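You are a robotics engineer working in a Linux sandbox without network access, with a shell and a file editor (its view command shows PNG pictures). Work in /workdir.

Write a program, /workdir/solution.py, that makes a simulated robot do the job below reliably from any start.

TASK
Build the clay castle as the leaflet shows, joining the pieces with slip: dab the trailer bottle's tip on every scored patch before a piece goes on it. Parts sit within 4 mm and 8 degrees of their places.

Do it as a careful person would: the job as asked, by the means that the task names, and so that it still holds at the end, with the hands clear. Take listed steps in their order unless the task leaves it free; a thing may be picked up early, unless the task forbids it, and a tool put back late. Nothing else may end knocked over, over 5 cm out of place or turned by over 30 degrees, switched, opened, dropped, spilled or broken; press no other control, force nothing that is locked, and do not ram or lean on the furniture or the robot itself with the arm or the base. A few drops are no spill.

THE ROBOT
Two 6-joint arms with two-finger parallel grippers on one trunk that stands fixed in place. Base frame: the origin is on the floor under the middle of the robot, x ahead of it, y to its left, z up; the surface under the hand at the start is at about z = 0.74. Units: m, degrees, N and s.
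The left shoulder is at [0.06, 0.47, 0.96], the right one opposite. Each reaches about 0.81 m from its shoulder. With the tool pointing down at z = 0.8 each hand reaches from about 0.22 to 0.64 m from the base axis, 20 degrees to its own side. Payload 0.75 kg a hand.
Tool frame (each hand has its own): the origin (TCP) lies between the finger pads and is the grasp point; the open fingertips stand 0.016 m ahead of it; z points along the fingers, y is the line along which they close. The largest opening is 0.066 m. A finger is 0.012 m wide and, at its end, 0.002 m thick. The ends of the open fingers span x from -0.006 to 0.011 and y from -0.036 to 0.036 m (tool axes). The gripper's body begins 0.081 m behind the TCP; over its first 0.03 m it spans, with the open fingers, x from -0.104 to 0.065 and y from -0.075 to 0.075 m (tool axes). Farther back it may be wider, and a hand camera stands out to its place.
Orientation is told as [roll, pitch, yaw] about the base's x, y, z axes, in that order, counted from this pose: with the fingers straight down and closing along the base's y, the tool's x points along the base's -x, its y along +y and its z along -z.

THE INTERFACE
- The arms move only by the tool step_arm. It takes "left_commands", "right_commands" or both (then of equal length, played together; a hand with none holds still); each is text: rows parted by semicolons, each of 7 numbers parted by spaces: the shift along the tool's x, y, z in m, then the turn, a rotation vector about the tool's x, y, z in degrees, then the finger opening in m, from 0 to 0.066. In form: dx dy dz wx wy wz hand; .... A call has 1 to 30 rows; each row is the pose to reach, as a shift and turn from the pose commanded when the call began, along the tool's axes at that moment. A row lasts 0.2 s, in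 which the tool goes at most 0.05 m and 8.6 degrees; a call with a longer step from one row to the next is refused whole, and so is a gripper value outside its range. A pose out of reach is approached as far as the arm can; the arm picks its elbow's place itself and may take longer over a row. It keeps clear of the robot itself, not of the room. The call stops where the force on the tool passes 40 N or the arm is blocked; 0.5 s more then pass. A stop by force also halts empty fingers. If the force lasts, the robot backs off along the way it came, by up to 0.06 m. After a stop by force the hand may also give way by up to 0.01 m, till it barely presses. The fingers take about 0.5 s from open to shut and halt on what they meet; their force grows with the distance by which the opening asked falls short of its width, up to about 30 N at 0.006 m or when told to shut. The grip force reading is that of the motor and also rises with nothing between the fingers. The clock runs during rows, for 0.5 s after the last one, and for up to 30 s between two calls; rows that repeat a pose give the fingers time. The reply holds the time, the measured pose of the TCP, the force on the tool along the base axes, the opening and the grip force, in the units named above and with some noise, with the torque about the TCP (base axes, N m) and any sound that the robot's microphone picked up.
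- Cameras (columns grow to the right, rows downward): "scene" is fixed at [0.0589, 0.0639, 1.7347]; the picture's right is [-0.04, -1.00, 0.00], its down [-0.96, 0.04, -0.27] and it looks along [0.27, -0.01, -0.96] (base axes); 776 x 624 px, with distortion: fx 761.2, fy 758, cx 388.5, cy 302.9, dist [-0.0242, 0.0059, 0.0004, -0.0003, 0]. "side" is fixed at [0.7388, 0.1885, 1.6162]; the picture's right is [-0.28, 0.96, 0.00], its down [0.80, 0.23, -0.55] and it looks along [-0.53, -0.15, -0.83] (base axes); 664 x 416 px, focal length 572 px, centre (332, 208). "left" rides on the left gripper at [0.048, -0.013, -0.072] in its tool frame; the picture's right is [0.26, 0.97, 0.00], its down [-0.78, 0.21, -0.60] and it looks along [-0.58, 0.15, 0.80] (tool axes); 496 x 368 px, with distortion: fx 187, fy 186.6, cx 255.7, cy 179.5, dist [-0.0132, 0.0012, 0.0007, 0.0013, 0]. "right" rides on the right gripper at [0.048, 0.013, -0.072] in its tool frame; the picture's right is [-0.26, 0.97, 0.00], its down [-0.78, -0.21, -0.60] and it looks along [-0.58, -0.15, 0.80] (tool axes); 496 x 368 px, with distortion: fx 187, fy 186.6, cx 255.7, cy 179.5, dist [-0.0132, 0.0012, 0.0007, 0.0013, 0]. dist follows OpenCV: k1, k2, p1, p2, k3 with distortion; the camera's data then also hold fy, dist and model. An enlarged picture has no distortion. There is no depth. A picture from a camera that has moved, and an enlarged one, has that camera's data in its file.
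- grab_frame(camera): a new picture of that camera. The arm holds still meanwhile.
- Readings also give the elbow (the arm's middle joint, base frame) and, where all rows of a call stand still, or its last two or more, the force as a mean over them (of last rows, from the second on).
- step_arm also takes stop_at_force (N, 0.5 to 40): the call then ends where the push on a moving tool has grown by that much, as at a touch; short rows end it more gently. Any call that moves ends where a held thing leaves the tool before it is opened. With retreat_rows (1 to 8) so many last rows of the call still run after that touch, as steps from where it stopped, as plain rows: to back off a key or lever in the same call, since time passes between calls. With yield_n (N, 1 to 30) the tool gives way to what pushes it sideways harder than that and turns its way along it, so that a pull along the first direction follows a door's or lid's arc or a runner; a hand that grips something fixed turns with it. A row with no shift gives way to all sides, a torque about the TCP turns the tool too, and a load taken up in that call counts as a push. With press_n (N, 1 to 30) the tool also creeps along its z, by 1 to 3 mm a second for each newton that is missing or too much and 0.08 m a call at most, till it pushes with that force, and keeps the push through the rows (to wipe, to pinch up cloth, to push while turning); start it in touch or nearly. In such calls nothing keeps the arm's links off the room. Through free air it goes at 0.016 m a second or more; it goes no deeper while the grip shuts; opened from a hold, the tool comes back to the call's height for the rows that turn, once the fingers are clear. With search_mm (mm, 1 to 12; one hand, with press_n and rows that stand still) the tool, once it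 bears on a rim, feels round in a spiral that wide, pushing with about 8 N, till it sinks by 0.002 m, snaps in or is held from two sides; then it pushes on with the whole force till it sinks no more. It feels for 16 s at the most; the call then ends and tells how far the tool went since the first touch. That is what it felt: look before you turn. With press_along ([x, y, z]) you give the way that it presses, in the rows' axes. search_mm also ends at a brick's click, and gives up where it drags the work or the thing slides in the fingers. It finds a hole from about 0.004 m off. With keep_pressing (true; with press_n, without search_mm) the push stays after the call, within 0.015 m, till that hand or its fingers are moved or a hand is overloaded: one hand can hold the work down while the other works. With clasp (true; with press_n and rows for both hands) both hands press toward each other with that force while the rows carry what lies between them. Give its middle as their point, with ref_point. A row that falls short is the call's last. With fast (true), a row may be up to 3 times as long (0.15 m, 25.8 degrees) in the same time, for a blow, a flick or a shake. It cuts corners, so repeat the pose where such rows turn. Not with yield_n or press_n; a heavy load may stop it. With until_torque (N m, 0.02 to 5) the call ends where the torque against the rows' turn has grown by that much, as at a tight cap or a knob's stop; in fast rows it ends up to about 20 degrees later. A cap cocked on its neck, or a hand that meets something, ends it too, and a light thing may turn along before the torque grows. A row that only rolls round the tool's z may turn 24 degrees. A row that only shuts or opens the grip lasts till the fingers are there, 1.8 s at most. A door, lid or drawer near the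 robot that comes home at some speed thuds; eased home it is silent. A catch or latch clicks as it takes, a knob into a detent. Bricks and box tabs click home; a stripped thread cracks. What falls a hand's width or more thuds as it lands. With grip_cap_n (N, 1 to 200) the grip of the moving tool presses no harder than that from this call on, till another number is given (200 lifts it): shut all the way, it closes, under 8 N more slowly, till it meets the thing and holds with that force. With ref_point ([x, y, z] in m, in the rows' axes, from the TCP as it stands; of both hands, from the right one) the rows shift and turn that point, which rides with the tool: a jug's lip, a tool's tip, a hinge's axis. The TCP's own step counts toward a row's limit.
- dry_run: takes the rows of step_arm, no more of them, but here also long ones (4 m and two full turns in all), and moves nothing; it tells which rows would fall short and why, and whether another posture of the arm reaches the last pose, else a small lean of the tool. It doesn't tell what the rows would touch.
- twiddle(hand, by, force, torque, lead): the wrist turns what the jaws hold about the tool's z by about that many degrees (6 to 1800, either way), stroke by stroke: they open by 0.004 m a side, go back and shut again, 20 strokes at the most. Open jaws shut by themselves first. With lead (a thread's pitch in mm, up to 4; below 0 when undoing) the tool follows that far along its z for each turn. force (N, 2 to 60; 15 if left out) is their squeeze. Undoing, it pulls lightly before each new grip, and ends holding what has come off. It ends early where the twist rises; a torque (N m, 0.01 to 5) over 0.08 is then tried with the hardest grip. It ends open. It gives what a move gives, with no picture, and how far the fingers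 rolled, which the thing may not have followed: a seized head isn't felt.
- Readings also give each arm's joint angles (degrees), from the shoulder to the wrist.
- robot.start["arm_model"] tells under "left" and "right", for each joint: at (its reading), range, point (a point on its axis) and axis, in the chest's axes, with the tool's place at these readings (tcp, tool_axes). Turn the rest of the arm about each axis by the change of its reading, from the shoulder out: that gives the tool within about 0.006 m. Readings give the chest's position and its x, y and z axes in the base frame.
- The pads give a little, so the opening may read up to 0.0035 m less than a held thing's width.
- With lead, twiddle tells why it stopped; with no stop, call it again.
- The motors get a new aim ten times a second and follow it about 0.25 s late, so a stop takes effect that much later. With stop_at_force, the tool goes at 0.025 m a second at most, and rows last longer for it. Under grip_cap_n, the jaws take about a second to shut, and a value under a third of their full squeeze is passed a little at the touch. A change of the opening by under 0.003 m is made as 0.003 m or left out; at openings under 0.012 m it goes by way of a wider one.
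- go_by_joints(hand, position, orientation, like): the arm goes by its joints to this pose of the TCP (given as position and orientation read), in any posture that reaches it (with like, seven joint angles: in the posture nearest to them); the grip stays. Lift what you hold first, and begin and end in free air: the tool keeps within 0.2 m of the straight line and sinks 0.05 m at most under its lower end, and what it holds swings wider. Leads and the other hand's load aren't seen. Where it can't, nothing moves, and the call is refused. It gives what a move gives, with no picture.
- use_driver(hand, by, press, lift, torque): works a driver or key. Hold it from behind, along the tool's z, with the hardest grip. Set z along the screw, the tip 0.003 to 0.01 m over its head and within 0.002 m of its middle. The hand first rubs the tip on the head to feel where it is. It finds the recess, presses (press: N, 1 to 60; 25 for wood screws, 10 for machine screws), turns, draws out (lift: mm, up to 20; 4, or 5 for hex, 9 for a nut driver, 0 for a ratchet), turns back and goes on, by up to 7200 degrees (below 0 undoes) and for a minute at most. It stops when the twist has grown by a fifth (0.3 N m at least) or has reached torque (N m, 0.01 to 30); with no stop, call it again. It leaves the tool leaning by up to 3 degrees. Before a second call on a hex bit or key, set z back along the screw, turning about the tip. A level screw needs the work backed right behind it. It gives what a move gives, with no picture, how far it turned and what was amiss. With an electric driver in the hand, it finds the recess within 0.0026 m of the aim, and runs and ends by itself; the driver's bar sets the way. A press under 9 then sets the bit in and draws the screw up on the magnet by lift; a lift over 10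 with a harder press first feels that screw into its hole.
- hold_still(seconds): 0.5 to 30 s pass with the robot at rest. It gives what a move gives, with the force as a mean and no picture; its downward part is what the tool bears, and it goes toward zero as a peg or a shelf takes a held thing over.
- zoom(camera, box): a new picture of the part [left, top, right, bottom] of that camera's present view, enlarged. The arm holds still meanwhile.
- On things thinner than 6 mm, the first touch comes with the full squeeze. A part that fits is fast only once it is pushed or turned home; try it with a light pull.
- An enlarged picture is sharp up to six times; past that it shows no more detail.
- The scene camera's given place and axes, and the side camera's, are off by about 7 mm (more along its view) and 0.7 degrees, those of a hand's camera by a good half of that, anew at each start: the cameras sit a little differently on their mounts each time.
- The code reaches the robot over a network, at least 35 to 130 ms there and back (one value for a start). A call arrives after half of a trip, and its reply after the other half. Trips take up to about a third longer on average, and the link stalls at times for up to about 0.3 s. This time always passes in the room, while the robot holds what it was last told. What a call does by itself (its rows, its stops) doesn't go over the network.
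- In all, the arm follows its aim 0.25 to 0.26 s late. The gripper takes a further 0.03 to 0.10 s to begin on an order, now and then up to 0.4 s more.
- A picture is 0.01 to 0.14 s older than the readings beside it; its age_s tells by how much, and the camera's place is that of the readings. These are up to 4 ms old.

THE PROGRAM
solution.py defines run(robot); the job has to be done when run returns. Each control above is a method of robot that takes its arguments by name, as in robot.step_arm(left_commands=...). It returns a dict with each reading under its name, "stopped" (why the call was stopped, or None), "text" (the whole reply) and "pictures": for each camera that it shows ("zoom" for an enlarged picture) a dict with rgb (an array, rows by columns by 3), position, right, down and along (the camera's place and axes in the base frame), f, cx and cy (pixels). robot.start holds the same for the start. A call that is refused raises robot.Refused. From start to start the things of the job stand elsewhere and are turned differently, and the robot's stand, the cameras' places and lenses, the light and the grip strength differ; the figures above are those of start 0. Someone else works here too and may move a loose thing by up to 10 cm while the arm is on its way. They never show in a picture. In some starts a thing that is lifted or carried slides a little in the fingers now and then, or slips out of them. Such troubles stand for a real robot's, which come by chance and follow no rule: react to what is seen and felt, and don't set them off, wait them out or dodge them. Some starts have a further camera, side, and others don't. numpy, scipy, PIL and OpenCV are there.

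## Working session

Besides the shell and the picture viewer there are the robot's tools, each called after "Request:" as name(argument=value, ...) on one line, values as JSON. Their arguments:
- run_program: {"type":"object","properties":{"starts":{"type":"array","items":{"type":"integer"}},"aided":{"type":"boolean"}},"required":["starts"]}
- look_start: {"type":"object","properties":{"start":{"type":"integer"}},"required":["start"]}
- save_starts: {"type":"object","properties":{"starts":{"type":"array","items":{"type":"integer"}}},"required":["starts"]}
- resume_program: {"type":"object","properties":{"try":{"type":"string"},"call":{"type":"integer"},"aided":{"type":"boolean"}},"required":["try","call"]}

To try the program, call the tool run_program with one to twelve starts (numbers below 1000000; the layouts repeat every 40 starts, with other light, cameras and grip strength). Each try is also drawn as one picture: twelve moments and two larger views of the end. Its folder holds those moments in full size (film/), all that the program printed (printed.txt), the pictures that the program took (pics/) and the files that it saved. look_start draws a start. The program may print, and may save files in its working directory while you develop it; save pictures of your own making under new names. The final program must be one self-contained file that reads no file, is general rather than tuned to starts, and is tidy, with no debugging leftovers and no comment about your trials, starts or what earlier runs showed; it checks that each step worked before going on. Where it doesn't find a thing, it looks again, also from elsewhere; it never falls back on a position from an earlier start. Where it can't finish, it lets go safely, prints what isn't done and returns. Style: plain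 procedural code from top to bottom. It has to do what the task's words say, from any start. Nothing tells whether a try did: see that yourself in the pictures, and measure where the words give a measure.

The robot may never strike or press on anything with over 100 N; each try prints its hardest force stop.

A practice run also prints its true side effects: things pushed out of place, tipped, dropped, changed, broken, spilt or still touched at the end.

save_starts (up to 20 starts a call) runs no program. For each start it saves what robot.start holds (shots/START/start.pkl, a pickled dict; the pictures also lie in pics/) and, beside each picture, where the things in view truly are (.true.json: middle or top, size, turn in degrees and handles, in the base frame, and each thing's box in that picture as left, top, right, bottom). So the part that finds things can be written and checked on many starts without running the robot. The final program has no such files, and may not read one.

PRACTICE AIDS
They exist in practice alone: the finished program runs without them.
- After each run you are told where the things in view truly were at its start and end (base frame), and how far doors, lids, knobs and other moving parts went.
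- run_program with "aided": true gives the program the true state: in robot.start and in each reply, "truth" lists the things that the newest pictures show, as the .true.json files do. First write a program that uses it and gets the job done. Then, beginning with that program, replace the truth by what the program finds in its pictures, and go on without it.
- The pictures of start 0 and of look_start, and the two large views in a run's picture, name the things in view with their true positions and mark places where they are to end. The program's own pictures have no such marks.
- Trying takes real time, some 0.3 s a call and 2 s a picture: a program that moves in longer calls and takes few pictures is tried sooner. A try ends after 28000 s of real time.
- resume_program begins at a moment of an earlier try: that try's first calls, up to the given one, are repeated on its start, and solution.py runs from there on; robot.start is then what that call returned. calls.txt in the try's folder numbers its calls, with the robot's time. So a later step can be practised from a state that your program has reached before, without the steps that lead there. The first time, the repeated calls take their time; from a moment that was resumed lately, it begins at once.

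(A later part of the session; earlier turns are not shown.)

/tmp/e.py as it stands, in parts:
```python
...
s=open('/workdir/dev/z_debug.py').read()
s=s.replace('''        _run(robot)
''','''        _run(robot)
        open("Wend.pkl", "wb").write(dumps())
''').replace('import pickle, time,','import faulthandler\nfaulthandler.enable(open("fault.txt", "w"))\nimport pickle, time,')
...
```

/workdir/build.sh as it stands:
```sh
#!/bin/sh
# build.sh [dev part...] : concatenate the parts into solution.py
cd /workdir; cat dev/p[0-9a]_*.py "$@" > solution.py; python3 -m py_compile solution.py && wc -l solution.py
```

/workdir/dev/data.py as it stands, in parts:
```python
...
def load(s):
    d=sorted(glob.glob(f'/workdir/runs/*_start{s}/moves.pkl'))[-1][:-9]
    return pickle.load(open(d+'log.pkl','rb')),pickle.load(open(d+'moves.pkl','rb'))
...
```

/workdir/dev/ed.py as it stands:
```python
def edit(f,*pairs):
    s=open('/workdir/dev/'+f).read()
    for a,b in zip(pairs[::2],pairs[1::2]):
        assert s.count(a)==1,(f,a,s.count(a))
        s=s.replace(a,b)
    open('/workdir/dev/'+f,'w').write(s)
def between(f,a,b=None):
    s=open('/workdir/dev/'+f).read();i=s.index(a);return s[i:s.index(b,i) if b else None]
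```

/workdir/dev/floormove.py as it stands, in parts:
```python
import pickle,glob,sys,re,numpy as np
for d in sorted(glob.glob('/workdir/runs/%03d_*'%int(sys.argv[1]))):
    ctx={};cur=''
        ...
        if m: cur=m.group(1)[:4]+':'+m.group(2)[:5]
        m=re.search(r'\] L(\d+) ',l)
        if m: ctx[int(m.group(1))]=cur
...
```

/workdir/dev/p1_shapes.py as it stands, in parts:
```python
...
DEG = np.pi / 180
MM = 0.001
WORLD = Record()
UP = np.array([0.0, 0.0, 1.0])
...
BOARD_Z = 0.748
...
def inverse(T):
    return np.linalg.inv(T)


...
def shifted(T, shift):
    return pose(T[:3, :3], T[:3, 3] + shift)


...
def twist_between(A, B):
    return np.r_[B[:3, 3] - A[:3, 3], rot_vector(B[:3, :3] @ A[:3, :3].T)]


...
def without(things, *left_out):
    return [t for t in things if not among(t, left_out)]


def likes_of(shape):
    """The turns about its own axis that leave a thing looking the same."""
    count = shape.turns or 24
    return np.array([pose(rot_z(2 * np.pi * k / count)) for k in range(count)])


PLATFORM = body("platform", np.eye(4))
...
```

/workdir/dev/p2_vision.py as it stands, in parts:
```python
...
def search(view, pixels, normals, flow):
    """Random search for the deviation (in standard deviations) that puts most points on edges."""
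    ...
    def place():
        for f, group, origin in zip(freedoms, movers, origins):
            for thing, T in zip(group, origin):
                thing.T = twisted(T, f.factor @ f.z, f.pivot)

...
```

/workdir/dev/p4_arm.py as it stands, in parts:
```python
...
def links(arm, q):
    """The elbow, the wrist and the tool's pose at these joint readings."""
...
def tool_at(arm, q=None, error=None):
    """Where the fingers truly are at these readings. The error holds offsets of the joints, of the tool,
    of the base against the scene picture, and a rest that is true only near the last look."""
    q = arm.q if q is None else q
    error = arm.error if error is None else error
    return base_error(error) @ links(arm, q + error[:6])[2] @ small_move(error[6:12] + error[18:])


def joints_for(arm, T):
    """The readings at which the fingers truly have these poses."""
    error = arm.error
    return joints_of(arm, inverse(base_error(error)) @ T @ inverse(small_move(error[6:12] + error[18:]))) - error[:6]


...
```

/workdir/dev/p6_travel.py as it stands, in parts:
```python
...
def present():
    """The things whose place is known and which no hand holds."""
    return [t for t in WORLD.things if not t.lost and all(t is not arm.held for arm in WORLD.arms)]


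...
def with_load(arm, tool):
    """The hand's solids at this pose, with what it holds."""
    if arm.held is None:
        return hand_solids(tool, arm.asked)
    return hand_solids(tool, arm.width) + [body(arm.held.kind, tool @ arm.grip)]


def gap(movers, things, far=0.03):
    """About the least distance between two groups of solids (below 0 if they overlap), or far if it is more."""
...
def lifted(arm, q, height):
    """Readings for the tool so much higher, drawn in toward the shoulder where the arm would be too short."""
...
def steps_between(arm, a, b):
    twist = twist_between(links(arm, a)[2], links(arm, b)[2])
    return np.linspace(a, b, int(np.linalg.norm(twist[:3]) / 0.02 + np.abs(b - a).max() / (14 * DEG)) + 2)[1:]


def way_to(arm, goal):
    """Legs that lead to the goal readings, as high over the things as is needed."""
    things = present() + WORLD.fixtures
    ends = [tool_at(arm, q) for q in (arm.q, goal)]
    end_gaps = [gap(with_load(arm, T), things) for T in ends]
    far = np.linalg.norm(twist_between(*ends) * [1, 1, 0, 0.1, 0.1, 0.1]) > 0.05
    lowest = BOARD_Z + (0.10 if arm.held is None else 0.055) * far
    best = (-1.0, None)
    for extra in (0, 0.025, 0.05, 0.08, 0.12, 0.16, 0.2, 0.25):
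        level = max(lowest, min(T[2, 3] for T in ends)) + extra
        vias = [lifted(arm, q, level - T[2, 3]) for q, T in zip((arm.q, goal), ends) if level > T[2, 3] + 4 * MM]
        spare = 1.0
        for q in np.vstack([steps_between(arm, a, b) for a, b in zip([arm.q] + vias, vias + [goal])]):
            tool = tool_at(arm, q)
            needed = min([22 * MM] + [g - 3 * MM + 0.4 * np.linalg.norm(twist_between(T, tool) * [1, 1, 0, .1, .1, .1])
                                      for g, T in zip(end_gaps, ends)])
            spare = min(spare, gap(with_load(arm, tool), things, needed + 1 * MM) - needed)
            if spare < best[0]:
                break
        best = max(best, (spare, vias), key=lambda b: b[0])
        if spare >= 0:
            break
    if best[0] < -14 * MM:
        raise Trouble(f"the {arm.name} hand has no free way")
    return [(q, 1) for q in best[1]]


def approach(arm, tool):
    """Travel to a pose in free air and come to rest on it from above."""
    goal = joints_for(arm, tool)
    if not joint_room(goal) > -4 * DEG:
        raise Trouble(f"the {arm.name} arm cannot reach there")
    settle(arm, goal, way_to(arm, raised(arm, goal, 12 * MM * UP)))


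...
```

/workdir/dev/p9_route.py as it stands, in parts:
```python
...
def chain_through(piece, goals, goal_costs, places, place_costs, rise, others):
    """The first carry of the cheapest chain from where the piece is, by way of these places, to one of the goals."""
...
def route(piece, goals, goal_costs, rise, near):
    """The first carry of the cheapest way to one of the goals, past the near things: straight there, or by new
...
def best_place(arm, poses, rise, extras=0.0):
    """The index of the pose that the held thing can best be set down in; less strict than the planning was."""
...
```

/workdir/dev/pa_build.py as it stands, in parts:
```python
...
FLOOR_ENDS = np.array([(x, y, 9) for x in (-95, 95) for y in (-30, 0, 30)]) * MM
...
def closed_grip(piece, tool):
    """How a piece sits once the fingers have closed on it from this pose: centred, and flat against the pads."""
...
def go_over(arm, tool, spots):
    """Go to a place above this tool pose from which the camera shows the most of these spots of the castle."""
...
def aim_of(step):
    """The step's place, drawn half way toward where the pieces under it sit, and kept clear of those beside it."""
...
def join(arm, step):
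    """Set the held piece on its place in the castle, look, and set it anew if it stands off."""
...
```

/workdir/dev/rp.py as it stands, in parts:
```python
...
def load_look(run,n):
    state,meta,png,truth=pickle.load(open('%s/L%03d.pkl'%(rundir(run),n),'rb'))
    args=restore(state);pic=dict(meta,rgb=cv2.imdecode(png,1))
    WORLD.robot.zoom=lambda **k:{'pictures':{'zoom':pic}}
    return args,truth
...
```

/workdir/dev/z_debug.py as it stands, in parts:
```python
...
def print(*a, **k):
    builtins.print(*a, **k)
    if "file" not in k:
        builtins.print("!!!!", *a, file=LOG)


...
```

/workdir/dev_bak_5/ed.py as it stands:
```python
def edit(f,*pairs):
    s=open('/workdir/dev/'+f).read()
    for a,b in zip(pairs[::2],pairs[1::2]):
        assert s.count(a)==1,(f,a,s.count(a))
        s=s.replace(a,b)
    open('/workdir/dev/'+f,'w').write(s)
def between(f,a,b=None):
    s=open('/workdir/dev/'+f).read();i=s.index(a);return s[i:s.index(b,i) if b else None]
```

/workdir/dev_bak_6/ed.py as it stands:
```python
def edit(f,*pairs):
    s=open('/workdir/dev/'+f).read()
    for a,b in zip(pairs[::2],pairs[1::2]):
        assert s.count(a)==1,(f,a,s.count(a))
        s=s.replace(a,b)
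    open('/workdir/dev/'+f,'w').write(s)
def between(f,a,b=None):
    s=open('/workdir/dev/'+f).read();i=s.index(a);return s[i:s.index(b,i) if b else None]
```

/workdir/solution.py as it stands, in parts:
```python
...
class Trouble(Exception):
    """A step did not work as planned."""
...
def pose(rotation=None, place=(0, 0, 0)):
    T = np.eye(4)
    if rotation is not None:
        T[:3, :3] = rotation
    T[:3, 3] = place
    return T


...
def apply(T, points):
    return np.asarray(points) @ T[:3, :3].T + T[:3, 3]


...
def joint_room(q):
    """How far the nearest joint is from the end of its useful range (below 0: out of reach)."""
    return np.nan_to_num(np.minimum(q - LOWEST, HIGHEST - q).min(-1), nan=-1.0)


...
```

```bash
cd /workdir/runs/042_start2010; grep -n -B14 -A8 "lost its hold" log.txt | cut -c1-200; cat ../../dev/droptest.py | head -30
```

```text
447-[  870 c484 p155] L150 l q0.72 0.1s tool[-0.3 -0.2 0.4][ 0. -0.1 -0. ] tower(137,0.79,0.50)[0.1 0.2 0. ][-0.  0.1 -0. ] floor(507,0.75,0.44)[ 0.3 -0.8 -0. ][ 0. -0. -0.3] 
448-[  870 c484 p155] measure_castle -1
449-[  874 c486 p156] L151 l q0.68 0.1s tool[-0.3 -0.2 -0.5][-0.1 0.1 0.1] floor(968,0.70,0.61)[-0.1 0.3 0. ][0. 0.1 0.1]
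450-[  874 c486 p156]    seats true-mine 
451-[  874 c486 p156] measure_castle 1
452-[  878 c488 p157] L152 l q0.82 0.1s tool[-0.1 0.8 -0.5][-0.1 0.1 0. ] floor(643,0.84,0.78)[0.2 0.2 0. ][ 0.1 0. -0. ]
453-[  878 c488 p157]    seats true-mine 
454-[  878 c488 p157] pick tower right tilt 20 at [364.7  75.  748. ] cost 0.4
455-[  891 c491 p157]     settle miss [-3. -0.5 0. ][-0.1 0.2 0.3] F [0.1, -2.0, 1.8]
456-[  891 c492 p158] L153 r q0.64 0.2s tool[-0.  0.3 -1.7][-0. -0.2 0.1] tower(167,0.66,0.63)[ 0. -0.3 0. ][-0.  0.1 -0. ]
457-[  894 c493 p158]     settle miss [ 1.5 -0.5 -0.7][ 0.1 0.1 -0.1] F [-0.2, -0.8, 1.4]
458-[  896 c494 p158]     settle miss [-0.  0.8 0.6][-0. -0.  0.4] F [0.6, 1.4, 2.4]
459-[  897 c495 p158]     fingers 0.0 -> 35.0
460-[  899 c496 p158] join tower
461:!!!! 902 s: the right hand lost its hold
462-[  902 c497 p158] recover 
463-[  908 c503 p162] P154 0.7s lost ['tower'] tipped [('bottle', 0)] unknown []
464-[  915 c505 p163] L155 l q1.04 0.1s tool[0.2 0.1 0.2][0. 0. 0.]
465-[  915 c505 p163] P156 0.6s lost [] tipped [('bottle', 0), ('tower', 59)] unknown ['tower']
466-[  915 c505 p163] ROUND ['tower']
467-[  923 c508 p164] L157 r q0.11 0.5s tool[ 0.2 -0.  1. ][ 0.  0.1 -0.1] tower(142,0.23,0.16)[0. 0. 0.][0. 0. 0.]
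468-[  927 c510 p165] L158 r q1.02 0.1s tool[ 0.  0.1 -0. ][-0. 0. 0.]
469-[  932 c512 p166] L159 r q0.10 0.9s tool[ 0. -0.  0.1][ 0. 0. -0.] tower(135,0.25,0.22)[0. 0. 0.][0. 0. 0.]
exec(open('/workdir/dev/rp.py').read())
def job(a):
    run,kind,fi=a
    restore(open(sorted(glob.glob(rundir(run)+'/W0*.pkl'))[0],'rb').read())
    for t in WORLD.pieces: t.sure=t.known=True
    p=[t for t in WORLD.pieces if t.kind==kind][0];st=[s for r in WORLD.rounds for s in r if s.kind==kind][0]
    WORLD.things=[t for t in WORLD.things if t is p or not among(t,WORLD.pieces) or t.kind in('cone','tower')]
    R0=(lying_faces(kind)+[rot_x(np.pi)])[fi];rng=np.random.default_rng(1);res=[]
    while len(res)<8:
        R=rot_z(rng.uniform(0,6.28))@R0;c=apply(WORLD.board.T,[rng.uniform(-.15,.2),rng.uniform(-.09,.09),0])
        c[2]=BOARD_Z-((p.shape.corners-p.shape.middle)@R[2]).min();p.T=pose(R,c-R@p.shape.middle);p.flat=True
        if gap([p],without(present(),p))<.008: continue
        c=route(p,[WORLD.floor.T@st.place],[0],st.rise,without(present(),p));res.append('%.0f'%c.cost if c else '-')
    return '%s/%d: %s'%(kind,fi,' '.join(res))
if __name__=='__main__':
    from multiprocessing import Pool
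    for run in ('040_start111','040_start88'):
        print(run,' | '.join(Pool(2).map(job,[(run,k,i) for k,i in (('cone',0),('spire',0))],1)))
```

View /workdir/runs/042_start2010/film.png

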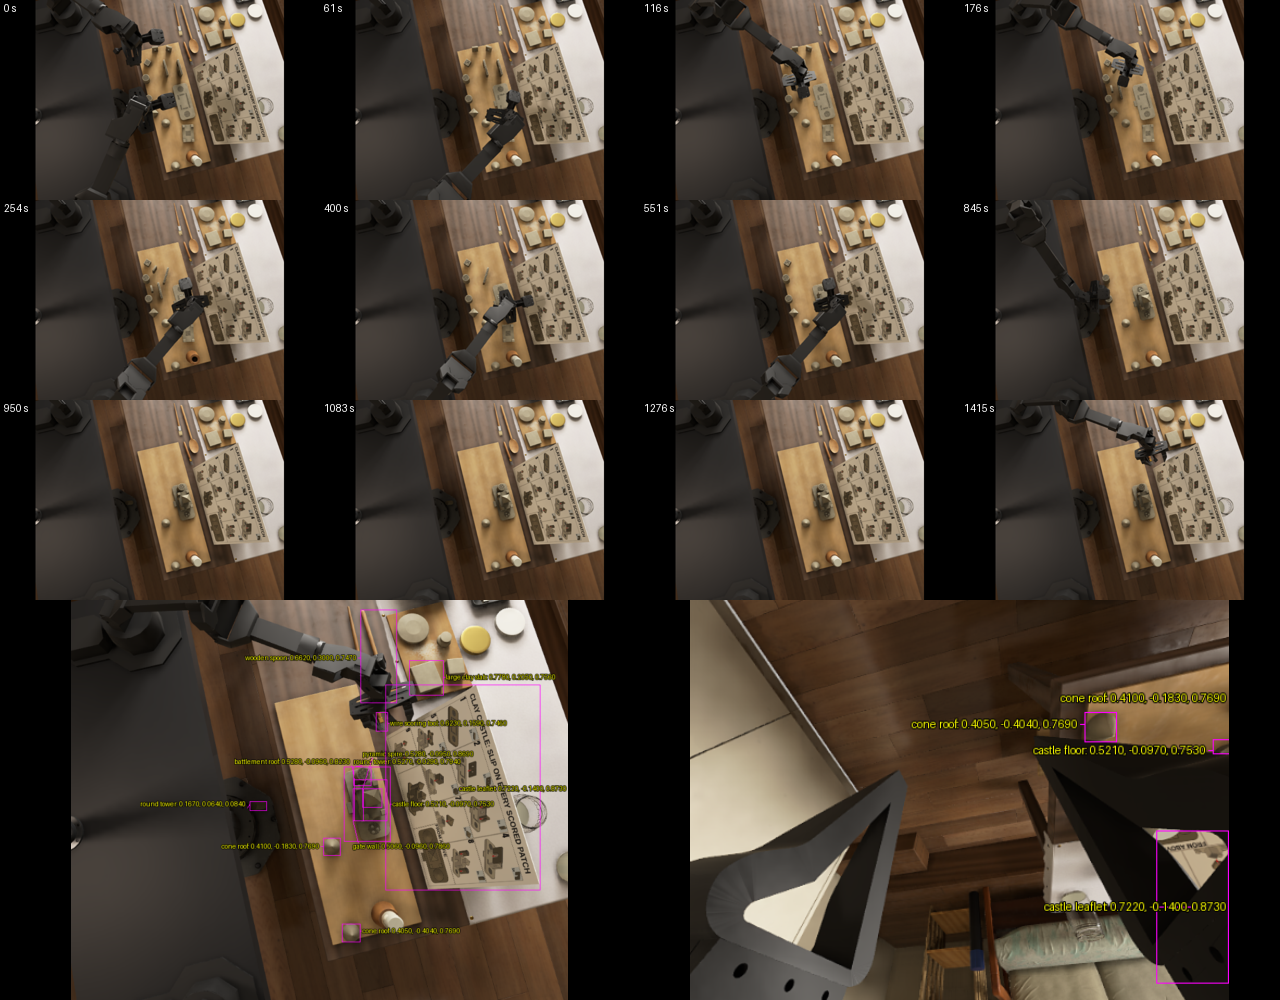

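```bash
cd /workdir/runs; sed -n 495,499p 042_start2010/calls.txt | cut -c1-400; for d in 03[5-9]_* 04[0-2]_*; do [ -f $d/log.txt ] && grep -B40 "lost its hold" $d/log.txt | awk -v d=$d '/ pick /{p=$0} /fingers 0.0/{split($0,a,/[\[ ]+/); t0=a[2]} /lost its hold/{print d, $2-t0 "s after close;", substr(p,index(p,"pick"),60)}'; done
```

```text
495 897.3 s step_arm
496 898.9 s step_arm
497 901.6 s step_arm
498 903.2 s step_arm
499 908.5 s step_arm
036_start67 5s after close; pick roof right tilt 30 at [ 450.8 -142.   748. ] cost 2.7
036_start67 4s after close; pick tower left tilt 10 at [323.6 257.  748. ] cost 3.6
036_start71 4s after close; pick window wall left tilt 40 at [340.9 197.2 748. ] cost 2.
036_start78 3s after close; pick cone right tilt 0 at [ 341.9 -271.7  748. ] cost 0.5
040_start100 2s after close; pick tower left tilt 40 at [399.6 106.8 765.9] cost 2.2
040_start108 3s after close; pick window wall left tilt 20 at [430.  171.2 748. ] cost 0.
040_start139 5s after close; pick short wall right tilt 46 at [622.4  -3.7 783.7] cost 16
040_start139 5s after close; pick tower right tilt 40 at [429.4   3.4 765.9] cost 3.0
041_start120 4s after close; pick cone right tilt 10 at [291.7 -72.7 748. ] cost 0.9
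041_start58 2s after close; pick roof right tilt 30 at [ 508.1 -133.9  748. ] cost 3.5
041_start73 2s after close; pick short wall right tilt 9 at [246.4  -2.3 747.7] cost 0.4
041_start73 4s after close; pick cone right tilt 20 at [ 294.9 -280.3  748. ] cost 2.3
042_start2001 4s after close; pick roof right tilt 0 at [ 475.  -319.4  748. ] cost 1.6
042_start2001 1s after close; pick spire right tilt 10 at [ 408.5 -159.2  748. ] cost 1.1
042_start2010 5s after close; pick tower right tilt 20 at [364.7  75.  748. ] cost 0.4
042_start2037 3s after close; pick gate wall left tilt 20 at [425.8 221.6 748. ] cost 1.2
042_start2037 3s after close; pick roof left tilt 30 at [ 329.8 -121.5  748. ] cost 3.2
042_start2037 3s after close; pick roof left tilt 30 at [ 328.8 -121.   748. ] cost 3.1
042_start2037 3s after close; pick spire left tilt 20 at [452.7 309.7 748. ] cost 1.4
042_start2037 2s after close; pick tower left tilt 10 at [384.8 196.7 748. ] cost 0.1
```

```bash
cd /workdir/dev; cat rp.py; cat /tmp/g1.py 2>/dev/null | head -30; grep -n "TABLE =\|PLATFORM =\|TABLE_Z\b.*=" p*.py | head; grep -B12 "lost its hold" ../runs/040_start139/log.txt | grep " L[0-9]\|join\|put_down\|hold" | cut -c1-60 | tail -4;  grep -B12 "lost its hold" ../runs/036_start67/log.txt | grep " L[0-9]\|join\|put_down\|hold" | cut -c1-60 | tail -3
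```

```text
exec(open('/workdir/dev/dbg.py').read())
import io
class Rob:
    class Refused(Exception): pass
class U(pickle.Unpickler):
    def persistent_load(s,p):
        return {'robot':lambda:Rob(),'shape':lambda:SHAPES[p[1]],'fixed':lambda:{'platform':PLATFORM,'table':TABLE}[p[1]],'rgb':lambda:None}[p[0]]()
FLOOR0=SHAPES['floor']
def restore(state):
    SHAPES['floor']=FLOOR0
    w,extra=U(io.BytesIO(state)).load();vars(WORLD).clear();vars(WORLD).update(w);SHAPES['floor']=WORLD.floor.shape;return extra
def rundir(run): return glob.glob('/workdir/runs/%s*'%run)[0] if not os.path.isdir('/workdir/runs/'+run) else '/workdir/runs/'+run
def load_look(run,n):
    state,meta,png,truth=pickle.load(open('%s/L%03d.pkl'%(rundir(run),n),'rb'))
    args=restore(state);pic=dict(meta,rgb=cv2.imdecode(png,1))
    WORLD.robot.zoom=lambda **k:{'pictures':{'zoom':pic}}
    return args,truth
def load_plan(run,n):
    state,cam,jpg=pickle.load(open('%s/P%03d.pkl'%(rundir(run),n),'rb'))
    args=restore(state);return make_view(cv2.imdecode(jpg,1),*cam),args[0]
def tw(A,B):
    t=twist_between(A,B);return '%s%s'%((t[:3]/MM).round(1),(t[3:]/DEG).round(1))
def cached_plan(s):
    jpg,cam,B,L,lay=pickle.load(open('/workdir/plans/%d.pkl'%s,'rb'))
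    return make_view(cv2.imdecode(jpg,1),*cam),body('board',B),body('leaflet',L),lay
exec(open('/workdir/dev/rp.py').read())
(arm,*_),truth=load_look('041_start41',83)
st=WORLD.rounds[1][0];floor=WORLD.floor
places=aim_of(st)@likes_of(arm.held.shape);place=places[best_place(arm,floor.T@places,st.rise)]
tool=shifted(floor.T@place@inverse(arm.grip),.005*UP)
points, things = apply(WORLD.floor.T, FLOOR_ENDS), present() + WORLD.fixtures
sideways = (-105, -75, -45, -30, -15, 0, 15, 30, 45, 75, 105)
moves = np.array(list(itertools.product(sideways, sideways, (28, 70), (0, 22))))
tools = np.array([shifted(tool @ pose(rot_y(move[3] * DEG)), move[:3] * MM) for move in moves])
d=discomfort(arm,tools);cost = np.linalg.norm(moves[:, :3], axis=1) / 60 + moves[:, 3] / 22 + 0.2 * d
r=sorted((round(cost[i]+u,1),int(u),moves[i].tolist()) for i in range(len(tools)) if d[i]<9 for u in [unseen_from(arm,tools[i],points,things)])
print(r[:6]);print(sorted(r,key=lambda x:x[1])[:4])
p1_shapes.py:21:TABLE_Z = 0.739
p1_shapes.py:247:PLATFORM = body("platform", np.eye(4))
p1_shapes.py:248:TABLE = body("table", np.eye(4))
[ 1094 c573 p207] L181 l q0.80 0.1s tool[-0.1 -0.1 -0.3][0. 
[ 1113 c578 p208] L182 r q0.79 0.1s tool[-0.2 0.5 -1.2][-0. 
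[ 1119 c581 p208] join tower
!!!! 1122 s: the right hand lost its hold
[  723 c381 p125] L111 l q0.66 0.2s tool[-0.4 -0.8 0.5][ 0.3
[  731 c385 p125] put_down tower on board
!!!! 733 s: the left hand lost its hold
```

```bash
cd /workdir/dev; sed -n 236,248p p1_shapes.py; cat > /tmp/c1.py <<'EOF'
exec(open('/workdir/dev/rp.py').read())
np.set_printoptions(precision=0,suppress=True,linewidth=200)
def trace(run,n):
    (arm,focus,*_),truth=load_look(run,n);piece=focus[0]
    st=[s for r in WORLD.rounds for s in r if s.kind==piece.kind and not s.joined][0];floor=WORLD.floor
    carry=route(piece,[floor.T@st.place],[0],st.rise,without(present(),piece))
    tool=piece.T@carry.grasp;arm.held,arm.width=piece,carry.width;arm.grip=arm.first_grip=closed_grip(piece,tool)
    arm.q=joints_for(arm,shifted(tool,.03*UP))
    global drive
    def drive(arm,legs):
        last=arm.q
        for goal,rows in legs:
            twist = twist_between(links(arm, last)[2], links(arm, goal)[2])
            rows = max(rows, int(max(np.linalg.norm(twist[:3]) / 0.04, np.linalg.norm(twist[3:]) / (7.5 * DEG), np.abs(goal - last).max() / (7.5 * DEG))) + 1)
            print('  leg',' '.join(str(((tool_at(arm,q)@arm.grip)[:3,3]-[0,0,BOARD_Z])/MM) for q in np.linspace(last,goal,rows+1)[1:]));last=goal
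    places=aim_of(st)@likes_of(piece.shape);place=places[best_place(arm,floor.T@places,st.rise)]
    print(run,'from',piece.T[:3,3]/MM,'board front',(WORLD.board.T[0,3]-.1175)/MM,'to',(floor.T@place)[:3,3]/MM)
    go_over(arm,shifted(floor.T@place@inverse(arm.grip),(st.rise-.02)*UP),FLOOR_ENDS)
trace('042_start2010',153);trace('040_start139',182)
EOF
python3 /tmp/c1.py; python3 -c "import mujoco" 2>&1 | tail -1
```

```text
def without(things, *left_out):
    return [t for t in things if not among(t, left_out)]


def likes_of(shape):
    """The turns about its own axis that leave a thing looking the same."""
    count = shape.turns or 24
    return np.array([pose(rot_z(2 * np.pi * k / count)) for k in range(count)])


PLATFORM = body("platform", np.eye(4))
TABLE = body("table", np.eye(4))
042_start2010 from [365.  75. 748.] board front 348.50000000000057 to [ 524. -154.  758.]
  leg [366.  77.  62.] [367.  77.  94.] [365.  75. 126.] [363.  71. 158.] [359.  65. 190.]
  leg [378.  46. 189.] [397.  27. 188.] [414.   8. 187.] [431. -12. 186.] [447. -32. 186.] [462. -52. 186.] [475. -73. 186.] [489. -93. 187.] [ 501. -113.  187.] [ 512. -134.  189.] [ 523. -154.  190.]
  leg [ 526. -152.  158.] [ 526. -152.  125.] [ 524. -154.   93.]
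  leg [ 524. -154.   93.]
040_start139 from [429.   3. 766.] board front 340.50000000000006 to [ 513. -208.  758.]
  leg [433.   8.  82.] [435.  11. 116.] [436.  12. 149.] [434.  11. 182.] [432.   9. 214.] [427.   6. 246.]
  leg [440. -17. 228.] [450. -38. 211.] [457. -58. 197.] [462. -77. 184.] [466. -95. 173.] [ 469. -110.  165.] [ 470. -124.  158.] [ 472. -136.  154.] [ 474. -147.  152.] [ 476. -157.  152.] [ 479. -166.  155.] [ 482. -174.  160.] [ 488. -182.  167.] [ 494. -191.  176.] [ 502. -199.  188.] [ 511. -210.  201.]
  leg [ 514. -208.  165.] [ 515. -207.  129.] [ 513. -208.   93.]
  leg [ 513. -208.   93.]
```

```bash
cd /workdir/dev; cp ../solution.py /tmp/sol_old.py; python3 - <<'EOF'
from ed import *
s=open('p6_travel.py').read()
a=s.index('def way_to(');b=s.index('def approach(')
s=s[:a]+'''def ways_between(arm, a, b):
    """Ways from one set of readings to another, as the readings to pass: straight, and with a load also bent
    to either side, as far as it stays over the board."""
    yield []
    start, end = (tool_at(arm, q)[:3, 3] for q in (a, b))
    side = np.cross(UP, end - start)
    if arm.held is not None and np.linalg.norm(side) > 0.08:
        for sway, share in itertools.product((0, -0.04, 0.04, -0.08, 0.08), (0.5, 0.75, 0.25)):
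            q, point = a + share * (b - a), start + share * (end - start) + sway * side / np.linalg.norm(side)
            bend = joints_for(arm, pose(tool_at(arm, q)[:3, :3], point))
            inland = WORLD.board.shape.corners.max(0) - np.abs(apply(inverse(WORLD.board.T), point))
            if inland[:2].min() > 0.05 and joint_room(bend) > 0 and np.abs(bend - q).max() < 35 * DEG:
                yield [bend]


def way_to(arm, goal):
    """Legs that lead to the goal readings, no higher over the things than is needed."""
    things = present() + WORLD.fixtures
    ends = [tool_at(arm, q) for q in (arm.q, goal)]
    end_gaps = [gap(with_load(arm, T), things) for T in ends]
    far = np.linalg.norm(twist_between(*ends) * [1, 1, 0, 0.1, 0.1, 0.1]) > 0.05
    lowest = BOARD_Z + (0.10 if arm.held is None else 0.055) * far

    def spare_along(vias, worst):
        stops, spare = np.vstack([steps_between(arm, a, b) for a, b in zip([arm.q] + vias, vias + [goal])]), 1.0
        for q in np.vstack([stops[2::4], stops[::4], stops[1::2]]):
            tool = tool_at(arm, q)
            needed = min([22 * MM] + [g - 3 * MM + 0.4 * np.linalg.norm(twist_between(T, tool) * [1, 1, 0, .1, .1, .1])
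                                      for g, T in zip(end_gaps, ends)])
            spare = min(spare, gap(with_load(arm, tool), things, needed + 1 * MM) - needed)
            if spare < worst:
                break
        return spare

    best = (-14 * MM, None)
    for extra in (0, 0.025, 0.05, 0.08, 0.12, 0.16, 0.2, 0.25):
        level = max(lowest, min(T[2, 3] for T in ends)) + extra
        up, down = ([lifted(arm, q, level - T[2, 3])] if level > T[2, 3] + 4 * MM else []
                    for q, T in zip((arm.q, goal), ends))
        for bends in ways_between(arm, (up + [arm.q])[0], (down + [goal])[0]):
            vias = up + bends + down
            best = max(best, (spare_along(vias, 0.0 if bends else best[0]) - len(bends) * 0.0, vias),
                       key=lambda b: b[0]) if not bends or spare_along(vias, 0.0) >= 0 else best
            if best[0] >= 0:
                return [(q, 1) for q in vias]
    if best[1] is None:
        raise Trouble(f"the {arm.name} hand has no free way")
    return [(q, 1) for q in best[1]]


'''+s[b:]
s=s.replace('''            best = max(best, (spare_along(vias, 0.0 if bends else best[0]) - len(bends) * 0.0, vias),
                       key=lambda b: b[0]) if not bends or spare_along(vias, 0.0) >= 0 else best
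            if best[0] >= 0:
                return [(q, 1) for q in vias]
''','''            spare = spare_along(vias, 0.0 if bends else best[0])
            if spare >= 0:
                return [(q, 1) for q in vias]
            if spare > best[0] and not bends:
                best = (spare, vias)
''')
open('p6_travel.py','w').write(s)
EOF
cat dbg.py | head -8; cd ..; ./build.sh; cd dev; python3 /tmp/c1.py
```

```text
import sys,os,glob,pickle,json,time
sys.path.insert(0,'/workdir');sys.path.insert(0,'/workdir/dev')
for _f in sorted(glob.glob('/workdir/dev/p[0-9a]_*.py')): exec(compile(open(_f).read(),_f,'exec'))
from mont import mont
from data import load
np.set_printoptions(precision=3,suppress=True,linewidth=200)
NAMES={'castle floor':'floor','gate wall':'gate wall','window wall':'window wall','short wall':'short wall','round tower':'tower','cone roof':'cone','battlement roof':'roof','square turret':'turret','pyramid spire':'spire','slip trailer bottle':'bottle','trailer stand':'stand','clay pieces board':'board'}
def truth_bodies(ts,all=False):
2424 solution.py
042_start2010 from [365.  75. 748.] board front 348.50000000000057 to [ 524. -154.  758.]
  leg [365.  76.  57.] [365.  76.  83.] [364.  75. 110.]
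  leg [377.  50. 110.] [388.  25. 111.] [398.   0. 111.] [405. -25. 111.] [411. -50. 111.] [415. -74. 111.] [417. -99. 111.] [ 418. -123.  111.] [ 417. -146.  110.]
  leg [ 445. -144.  112.] [ 473. -145.  112.] [ 499. -148.  112.] [ 524. -154.  110.]
  leg [ 524. -154.  104.] [ 524. -154.   99.] [ 524. -154.   93.]
  leg [ 524. -154.   93.]
040_start139 from [429.   3. 766.] board front 340.50000000000006 to [ 513. -208.  758.]
  leg [431.   6.  78.] [431.   6. 108.] [430.   6. 138.] [428.   4. 167.]
  leg [440. -24. 152.] [449. -51. 140.] [454. -75. 128.] [457. -98. 119.] [ 457. -118.  112.] [ 457. -135.  106.] [ 455. -150.  103.] [ 453. -163.  102.] [ 452. -173.  103.] [ 451. -182.  107.] [ 452. -189.  113.] [ 453. -195.  121.]
  leg [ 465. -196.  119.] [ 478. -198.  118.] [ 494. -202.  118.] [ 512. -209.  121.]
  leg [ 513. -209.  112.] [ 513. -208.  102.] [ 513. -208.   93.]
  leg [ 513. -208.   93.]
```

```bash
cd /workdir/dev; cat > carrystat.py <<'EOF'
exec(open('/workdir/dev/rp.py').read())
import re
src=open('/workdir/dev_bak_6/p6_travel.py').read();exec(src[src.index('def way_to('):src.index('def approach(')].replace('def way_to','def way_old'))
way_new=way_to
def drive(arm,legs):
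    last=arm.q;H=[]
    for goal,rows in legs:
        twist = twist_between(links(arm, last)[2], links(arm, goal)[2])
        rows = max(rows, int(max(np.linalg.norm(twist[:3]) / 0.04, np.linalg.norm(twist[3:]) / (7.5 * DEG), np.abs(goal - last).max() / (7.5 * DEG))) + 1)
        H+=[apply(tool_at(arm,q)@arm.grip,arm.held.shape.corners)[:,2].min()-BOARD_Z for q in np.linspace(last,goal,rows+1)[1:]];last=goal
    OUT.append((np.mean(H)/MM,max(H)/MM,len(H)))
def job(a):
    global way_to,OUT
    run,n,kind=a;OUT=[]
    (arm,focus,*_),truth=load_look(run,n);piece=focus[0]
    st=[s for r in WORLD.rounds for s in r if s.kind==piece.kind and not s.joined][0];floor=WORLD.floor
    carry=chain_through(piece,[floor.T@st.place],[0],np.zeros((0,4,4)),[],st.rise,without(present(),piece)+[WORLD.leaflet,PLATFORM])
    if carry is None or carry.arm is not arm: return
    tool=piece.T@carry.grasp;arm.held,arm.width=piece,carry.width;arm.grip=arm.first_grip=closed_grip(piece,tool)
    arm.q=joints_for(arm,shifted(tool,.03*UP))
    places=aim_of(st)@likes_of(piece.shape);place=places[best_place(arm,floor.T@places,st.rise)];r=[]
    for way_to in (way_old,way_new):
        t=time.process_time();go_over(arm,shifted(floor.T@place@inverse(arm.grip),(st.rise-.02)*UP),FLOOR_ENDS);r+=[*OUT[-1],time.process_time()-t]
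    return kind,r
if __name__=='__main__':
    jobs=[]
    for d in sum([sorted(glob.glob('/workdir/runs/%03d_*'%int(r))) for r in sys.argv[1:]],[]):
        for l in open(d+'/log.txt'):
            m=re.search(r'\] L(\d+) ',l)
            if m: n=int(m[1])
            m=re.search(r'\] join (.*)',l)
            if m: jobs.append((os.path.basename(d),n,m[1]))
    from multiprocessing import Pool
    res=[r for r in Pool(2).map(job,jobs,1) if r]
    np.set_printoptions(precision=1,suppress=True)
    for k in dict.fromkeys(k for k,_ in res):
        a=np.array([r for kk,r in res if kk==k]);print(k,len(a),'old mean/max/rows/cpu',a.mean(0)[:4],'new',a.mean(0)[4:],'worst',a.max(0)[[1,3,5,7]])
EOF
export OMP_NUM_THREADS=1; python3 carrystat.py 42 41
```

```text
window wall 18 old mean/max/rows/cpu [44.5 51.1 14.4  0.6] new [42.2 49.2 13.9  0.6] worst [81.   0.9 81.   0.9]
short wall 38 old mean/max/rows/cpu [102.2 114.3  21.3   0.6] new [ 99.9 110.8  21.4   0.8] worst [149.6   1.1 122.5   1.4]
gate wall 17 old mean/max/rows/cpu [100.  113.7  20.2   0.7] new [ 92.7 104.2  20.    0.9] worst [150.2   1.1 116.4   1.3]
roof 24 old mean/max/rows/cpu [100.7 115.5  20.6   0.8] new [ 94.2 107.4  20.5   0.8] worst [158.5   1.3 158.5   1.4]
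turret 16 old mean/max/rows/cpu [111.6 127.8  18.1   0.7] new [105.  118.6  17.7   0.8] worst [153.    1.1 153.    1.3]
spire 17 old mean/max/rows/cpu [120.7 142.5  14.9   0.6] new [109.1 136.7  14.6   0.8] worst [156.5   1.  137.    1.1]
tower 32 old mean/max/rows/cpu [116.9 144.7  22.    0.7] new [ 88.3 110.9  21.    0.8] worst [228.8   1.3 189.7   1.4]
cone 32 old mean/max/rows/cpu [124.7 145.6  19.4   0.8] new [ 97.2 120.3  18.5   0.8] worst [199.4   1.2 160.2   1.3]
```

```bash
cd /workdir/dev; python3 - <<'EOF'
from ed import *
edit('p6_travel.py',
'''    best = (-14 * MM, None)
    for extra in (0, 0.025, 0.05, 0.08, 0.12, 0.16, 0.2, 0.25):
        level = max(lowest, min(T[2, 3] for T in ends)) + extra
        up, down = ([lifted(arm, q, level - T[2, 3])] if level > T[2, 3] + 4 * MM else []
                    for q, T in zip((arm.q, goal), ends))
''',
'''    best = (-14 * MM, None)
    for extras in sorted(itertools.product((0, 0.025, 0.055, 0.09, 0.135, 0.19, 0.25), repeat=2), key=sum):
        rises = [max(lowest - T[2, 3], 0) + extra for T, extra in zip(ends, extras)]
        up, down = ([lifted(arm, q, rise)] if rise > 4 * MM else [] for q, rise in zip((arm.q, goal), rises))
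''')
EOF
export OMP_NUM_THREADS=1; python3 /tmp/c1.py; python3 carrystat.py 42
```

```text
042_start2010 from [365.  75. 748.] board front 348.50000000000057 to [ 524. -154.  758.]
  leg [378.  50.  38.] [389.  25.  46.] [398.  -1.  54.] [406. -26.  62.] [411. -51.  69.] [415. -76.  77.] [ 417. -100.   83.] [ 418. -123.   90.] [ 417. -146.   96.]
  leg [ 440. -144.  101.] [ 462. -144.  106.] [ 484. -145.  111.] [ 504. -149.  114.] [ 524. -154.  118.]
  leg [ 524. -154.  110.] [ 524. -154.  101.] [ 524. -154.   93.]
  leg [ 524. -154.   93.]
040_start139 from [429.   3. 766.] board front 340.50000000000006 to [ 513. -208.  758.]
  leg [429.   4.  73.]
  leg [442. -30.  69.] [450. -62.  66.] [454. -92.  64.] [ 454. -118.   63.] [ 452. -142.   63.] [ 448. -162.   65.] [ 442. -179.   69.] [ 436. -192.   74.] [ 430. -202.   82.] [ 425. -210.   92.] [ 421. -216.  104.] [ 418. -220.  119.]
  leg [ 438. -213.  123.] [ 461. -208.  130.] [ 486. -207.  138.] [ 512. -209.  148.]
  leg [ 513. -208.  130.] [ 513. -208.  111.] [ 513. -208.   93.]
  leg [ 513. -208.   93.]
window wall 8 old mean/max/rows/cpu [45.8 53.8 15.   0.6] new [42.9 57.7 14.6  0.6] worst [81.   1.  85.3  0.9]
short wall 16 old mean/max/rows/cpu [101.3 112.6  22.2   0.6] new [ 77.3 114.9  20.2   0.7] worst [149.5   1.1 141.4   1.1]
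gate wall 8 old mean/max/rows/cpu [ 95.  109.3  16.9   0.8] new [ 73.9 102.   15.1   0.8] worst [116.5   1.1 111.3   1.2]
roof 9 old mean/max/rows/cpu [101.7 119.8  18.7   0.7] new [ 93.7 133.8  19.8   1. ] worst [158.5   1.2 153.4   1.6]
turret 8 old mean/max/rows/cpu [107.  121.5  15.9   0.6] new [ 99.  141.1  17.2   0.7] worst [153.    0.9 163.8   1.2]
spire 9 old mean/max/rows/cpu [117.4 141.1  13.7   0.6] new [112.1 165.1  15.6   0.7] worst [156.5   1.  191.6   1.1]
tower 16 old mean/max/rows/cpu [118.7 149.1  21.9   0.7] new [ 78.  118.1  20.2   0.8] worst [228.8   1.2 227.    1.5]
cone 14 old mean/max/rows/cpu [123.8 145.9  20.9   0.7] new [ 88.6 135.6  21.2   0.8] worst [196.9   1.2 202.7   1.3]
```

```bash
cd /workdir/dev; python3 - <<'EOF'
from ed import *
edit('p6_travel.py',
'''    for extras in sorted(itertools.product((0, 0.025, 0.055, 0.09, 0.135, 0.19, 0.25), repeat=2), key=sum):
        rises = [max(lowest - T[2, 3], 0) + extra for T, extra in zip(ends, extras)]
        up, down = ([lifted(arm, q, rise)] if rise > 4 * MM else [] for q, rise in zip((arm.q, goal), rises))
''',
'''    levels = [max(lowest, T[2, 3]) + np.array([0, 0.025, 0.055, 0.09, 0.135, 0.19, 0.25]) for T in ends]
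    for pair in sorted(itertools.product(*levels), key=lambda pair: sum(pair) + max(pair)):
        up, down = ([lifted(arm, q, level - T[2, 3])] if level > T[2, 3] + 4 * MM else []
                    for q, T, level in zip((arm.q, goal), ends, pair))
''')
EOF
export OMP_NUM_THREADS=1; python3 carrystat.py 42; cat tooltrace.py; python3 tooltrace.py scoring ../runs/040_start108 | tail -12;  python3 tooltrace.py scoring ../runs/041_start112 | tail -12
```

```text
window wall 8 old mean/max/rows/cpu [45.8 53.8 15.   0.6] new [42.5 52.9 13.9  0.6] worst [81.   1.  85.3  1. ]
short wall 16 old mean/max/rows/cpu [101.3 112.6  22.2   0.7] new [ 77.  109.7  20.3   0.8] worst [149.5   1.1 111.4   1.3]
gate wall 8 old mean/max/rows/cpu [ 95.  109.3  16.9   0.8] new [ 73.9 102.   15.1   0.9] worst [116.5   1.1 111.3   1.3]
roof 9 old mean/max/rows/cpu [101.7 119.8  18.7   0.7] new [ 90.7 112.9  18.8   1. ] worst [158.5   1.3 152.6   1.9]
turret 8 old mean/max/rows/cpu [107.  121.5  15.9   0.6] new [ 96.4 130.4  16.5   0.8] worst [153.    0.9 133.8   1.1]
spire 9 old mean/max/rows/cpu [117.4 141.1  13.7   0.6] new [107.3 147.9  14.3   0.8] worst [156.5   1.1 161.8   1.1]
tower 16 old mean/max/rows/cpu [118.7 149.1  21.9   0.7] new [ 77.2 115.3  20.2   0.8] worst [228.8   1.3 182.4   1.6]
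cone 14 old mean/max/rows/cpu [123.8 145.9  20.9   0.7] new [ 88.5 124.2  20.6   0.8] worst [196.9   1.2 167.9   1.4]
import pickle,glob,sys
for run in sys.argv[2:]:
    last=None;out=[]
    for f in sorted(glob.glob('/workdir/runs/%s/L*.pkl'%run)):
        tr=pickle.load(open(f,'rb'))[3]
        for t in tr:
            if sys.argv[1] in t['name']:
                v=(t['centre'],t['yaw'],t['tilt'])
                if v!=last: out.append('%s %s %d/%d'%(f[-7:-4],' '.join('%.0f'%(c*1000) for c in v[0]),v[1],v[2]))
                last=v
    print(run,' | '.join(out[:14]))
../runs/040_start108 002 518 259 746 -86/37 | 037 518 259 746 -86/36 | 123 523 259 746 -86/7
../runs/041_start112 002 626 209 746 -86/34 | 017 623 209 746 -86/2
```

```bash
cd /workdir/dev; python3 - <<'EOF'
import json
T=json.load(open('../truth_all.json'))
for k,v in T.items():
    v=v if isinstance(v,list) else list(v.values())
    for t in v:
        if any(w in t['name'] for w in('scoring','spoon','brush','rib','knife','needle')) and t.get('tilt',0)>3: print(k,t['name'],t['centre'],t['size'],t['yaw'],t['tilt'])
EOF
python3 tooltrace.py scoring $(cd ../runs; ls -d 03[5-9]_* 04[01]_* | awk -F start '{l=$2%40; if (l==8||l==19||l==20||l==29||l==28||l==32) print}') | cut -c1-200; grep -n "L12[0-3] " -A3 ../runs/040_start108/log.txt | cut -c1-170 | tail -22
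```

```text
0 wire scoring tool [0.473, 0.259, 0.746] [0.142, 0.014, 0.012] -86.0 9
2 wire scoring tool [0.523, 0.159, 0.746] [0.142, 0.014, 0.012] -86.0 9
5 wire scoring tool [0.523, 0.159, 0.746] [0.142, 0.014, 0.012] -86.0 9
6 wire scoring tool [0.523, 0.259, 0.746] [0.142, 0.014, 0.012] -86.0 9
7 wire scoring tool [0.523, 0.209, 0.746] [0.142, 0.014, 0.012] -86.0 9
8 wire scoring tool [0.619, 0.209, 0.746] [0.142, 0.014, 0.012] -86.0 30
9 wire scoring tool [0.619, 0.309, 0.746] [0.142, 0.014, 0.012] -86.0 28
10 wire scoring tool [0.623, 0.159, 0.746] [0.142, 0.014, 0.012] -86.0 9
13 wire scoring tool [0.473, 0.209, 0.746] [0.142, 0.014, 0.012] -86.0 9
14 wire scoring tool [0.573, 0.259, 0.746] [0.142, 0.014, 0.012] -86.0 9
15 wire scoring tool [0.573, 0.259, 0.746] [0.142, 0.014, 0.012] -86.0 9
16 wire scoring tool [0.473, 0.109, 0.746] [0.142, 0.014, 0.012] -86.0 9
18 wire scoring tool [0.573, 0.309, 0.746] [0.142, 0.014, 0.012] -86.0 9
19 wire scoring tool [0.625, 0.159, 0.746] [0.142, 0.014, 0.012] -86.0 25
20 wire scoring tool [0.568, 0.159, 0.746] [0.142, 0.014, 0.012] -86.0 35
21 wire scoring tool [0.573, 0.259, 0.746] [0.142, 0.014, 0.012] -86.0 9
22 wire scoring tool [0.524, 0.16, 0.747] [0.142, 0.014, 0.012] -85.0 6
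24 wire scoring tool [0.571, 0.259, 0.746] [0.142, 0.014, 0.012] -86.0 7
25 wire scoring tool [0.573, 0.259, 0.746] [0.142, 0.014, 0.012] -86.0 9
27 wire scoring tool [0.551, 0.311, 0.747] [0.142, 0.014, 0.012] -92.0 6
28 wire scoring tool [0.518, 0.259, 0.746] [0.142, 0.014, 0.012] -86.0 37
29 wire scoring tool [0.565, 0.208, 0.746] [0.142, 0.014, 0.012] -86.0 69
30 wire scoring tool [0.473, 0.259, 0.746] [0.142, 0.014, 0.012] -86.0 9
31 wire scoring tool [0.573, 0.259, 0.746] [0.142, 0.014, 0.012] -84.0 9
32 wire scoring tool [0.626, 0.209, 0.746] [0.142, 0.014, 0.012] -86.0 34
34 wire scoring tool [0.623, 0.259, 0.746] [0.142, 0.014, 0.012] -86.0 9
35 wire scoring tool [0.472, 0.111, 0.746] [0.142, 0.014, 0.012] -85.0 9
37 wire scoring tool [0.573, 0.309, 0.746] [0.142, 0.014, 0.012] -86.0 9
38 wire scoring tool [0.523, 0.159, 0.746] [0.142, 0.014, 0.012] -86.0 9
39 wire scoring tool [0.523, 0.259, 0.746] [0.142, 0.014, 0.012] -86.0 9
036_start60 
036_start68 002 518 259 746 -86/37 | 035 518 259 746 -86/36 | 101 523 259 746 -86/11
036_start69 002 565 208 746 -86/69 | 031 564 208 746 -86/69 | 117 563 208 746 -86/82
036_start99 002 625 159 746 -86/25
037_start60 
040_start100 002 568 159 746 -86/35 | 134 569 159 746 -86/30
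040_start108 002 518 259 746 -86/37 | 037 518 259 746 -86/36 | 123 523 259 746 -86/7
040_start109 002 565 208 746 -86/69 | 041 564 208 746 -86/69 | 125 563 208 746 -86/80
040_start139 002 625 159 746 -86/25 | 147 625 159 746 -86/27
040_start72 002 626 209 746 -86/34 | 019 626 209 746 -86/27
040_start88 002 619 209 746 -86/30 | 130 619 209 746 -86/27
041_start112 002 626 209 746 -86/34 | 017 623 209 746 -86/2
352:[  740 c398 p134] L120 r q0.74 0.1s tool[-0.1 0.1 0.4][-0.1 -0.1 0. ] floor(783,0.76,0.61)[ 0.1 0. -0. ][0. 0. 0.1]
353-[  740 c398 p134]    seats true-mine  win -0.9 0.2 sho -0.4 -0.5 sho -1.1 -0.2 gat -0.6 -0.9 roo 0.1 -0.8 tur -0.6 -0.9
354-[  740 c398 p134] measure_castle 1
355:[  744 c400 p135] L121 r q0.71 0.1s tool[ 0.2 -0.1 -0.4][ 0.  0.1 -0. ] floor(847,0.73,0.64)[-0.2 0.2 0. ][-0. -0. 0.]
356-[  744 c400 p135]    seats true-mine  win -1.0 0.2 sho -0.4 -0.5 sho -1.0 -0.0 gat -0.5 -1.0 roo -0.0 -0.4 tur -0.7 -0.8
357-[  744 c400 p135] ROUND ['spire', 'tower', 'tower']
358-[  744 c400 p135] pick tower left tilt 12 at [477.  301.  773.3] cost 7.4
--
360:[  755 c403 p136] L122 l q0.95 0.1s tool[-0.1 0.2 -0.1][ 0. -0.1 -0. ] tower(152,0.97,0.88)[-0.3 0.3 0.6][-0.1 -0.4 -0.6]
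361-[  757 c404 p136]     settle miss [-1.4 -0.8 0.1][-0.1 0.1 -0.1] F [1.6, 0.0, 2.5]
362-[  760 c405 p136]     settle miss [-1.5 0.5 -0.1][ 0.3 0.2 -0.3] F [0.3, 0.4, 1.3]
363-[  762 c406 p136]     settle miss [ 0.7 -0.2 -0.8][-0.1 -0.1 -0.2] F [1.5, -0.7, 2.9]
--
367:[  771 c410 p137] L123 l q0.89 0.1s tool[-0.1 -0. -0. ][0. 0. 0.] held(244)[-0.1 0.1 0.8][-0.2 0.4 -0.1] true-mine [-0.3  0.8  0.1]
368-[  774 c411 p137]     settle touch miss [1.7 0.9 2.5][ 0.1 -0.1 0.2] F [0.8, 0.2, 4.4]
369-[  774 c411 p137]   touch_down -> 0.0 0.0s
370-[  776 c413 p137]     fingers 59.8 -> 59.8
```

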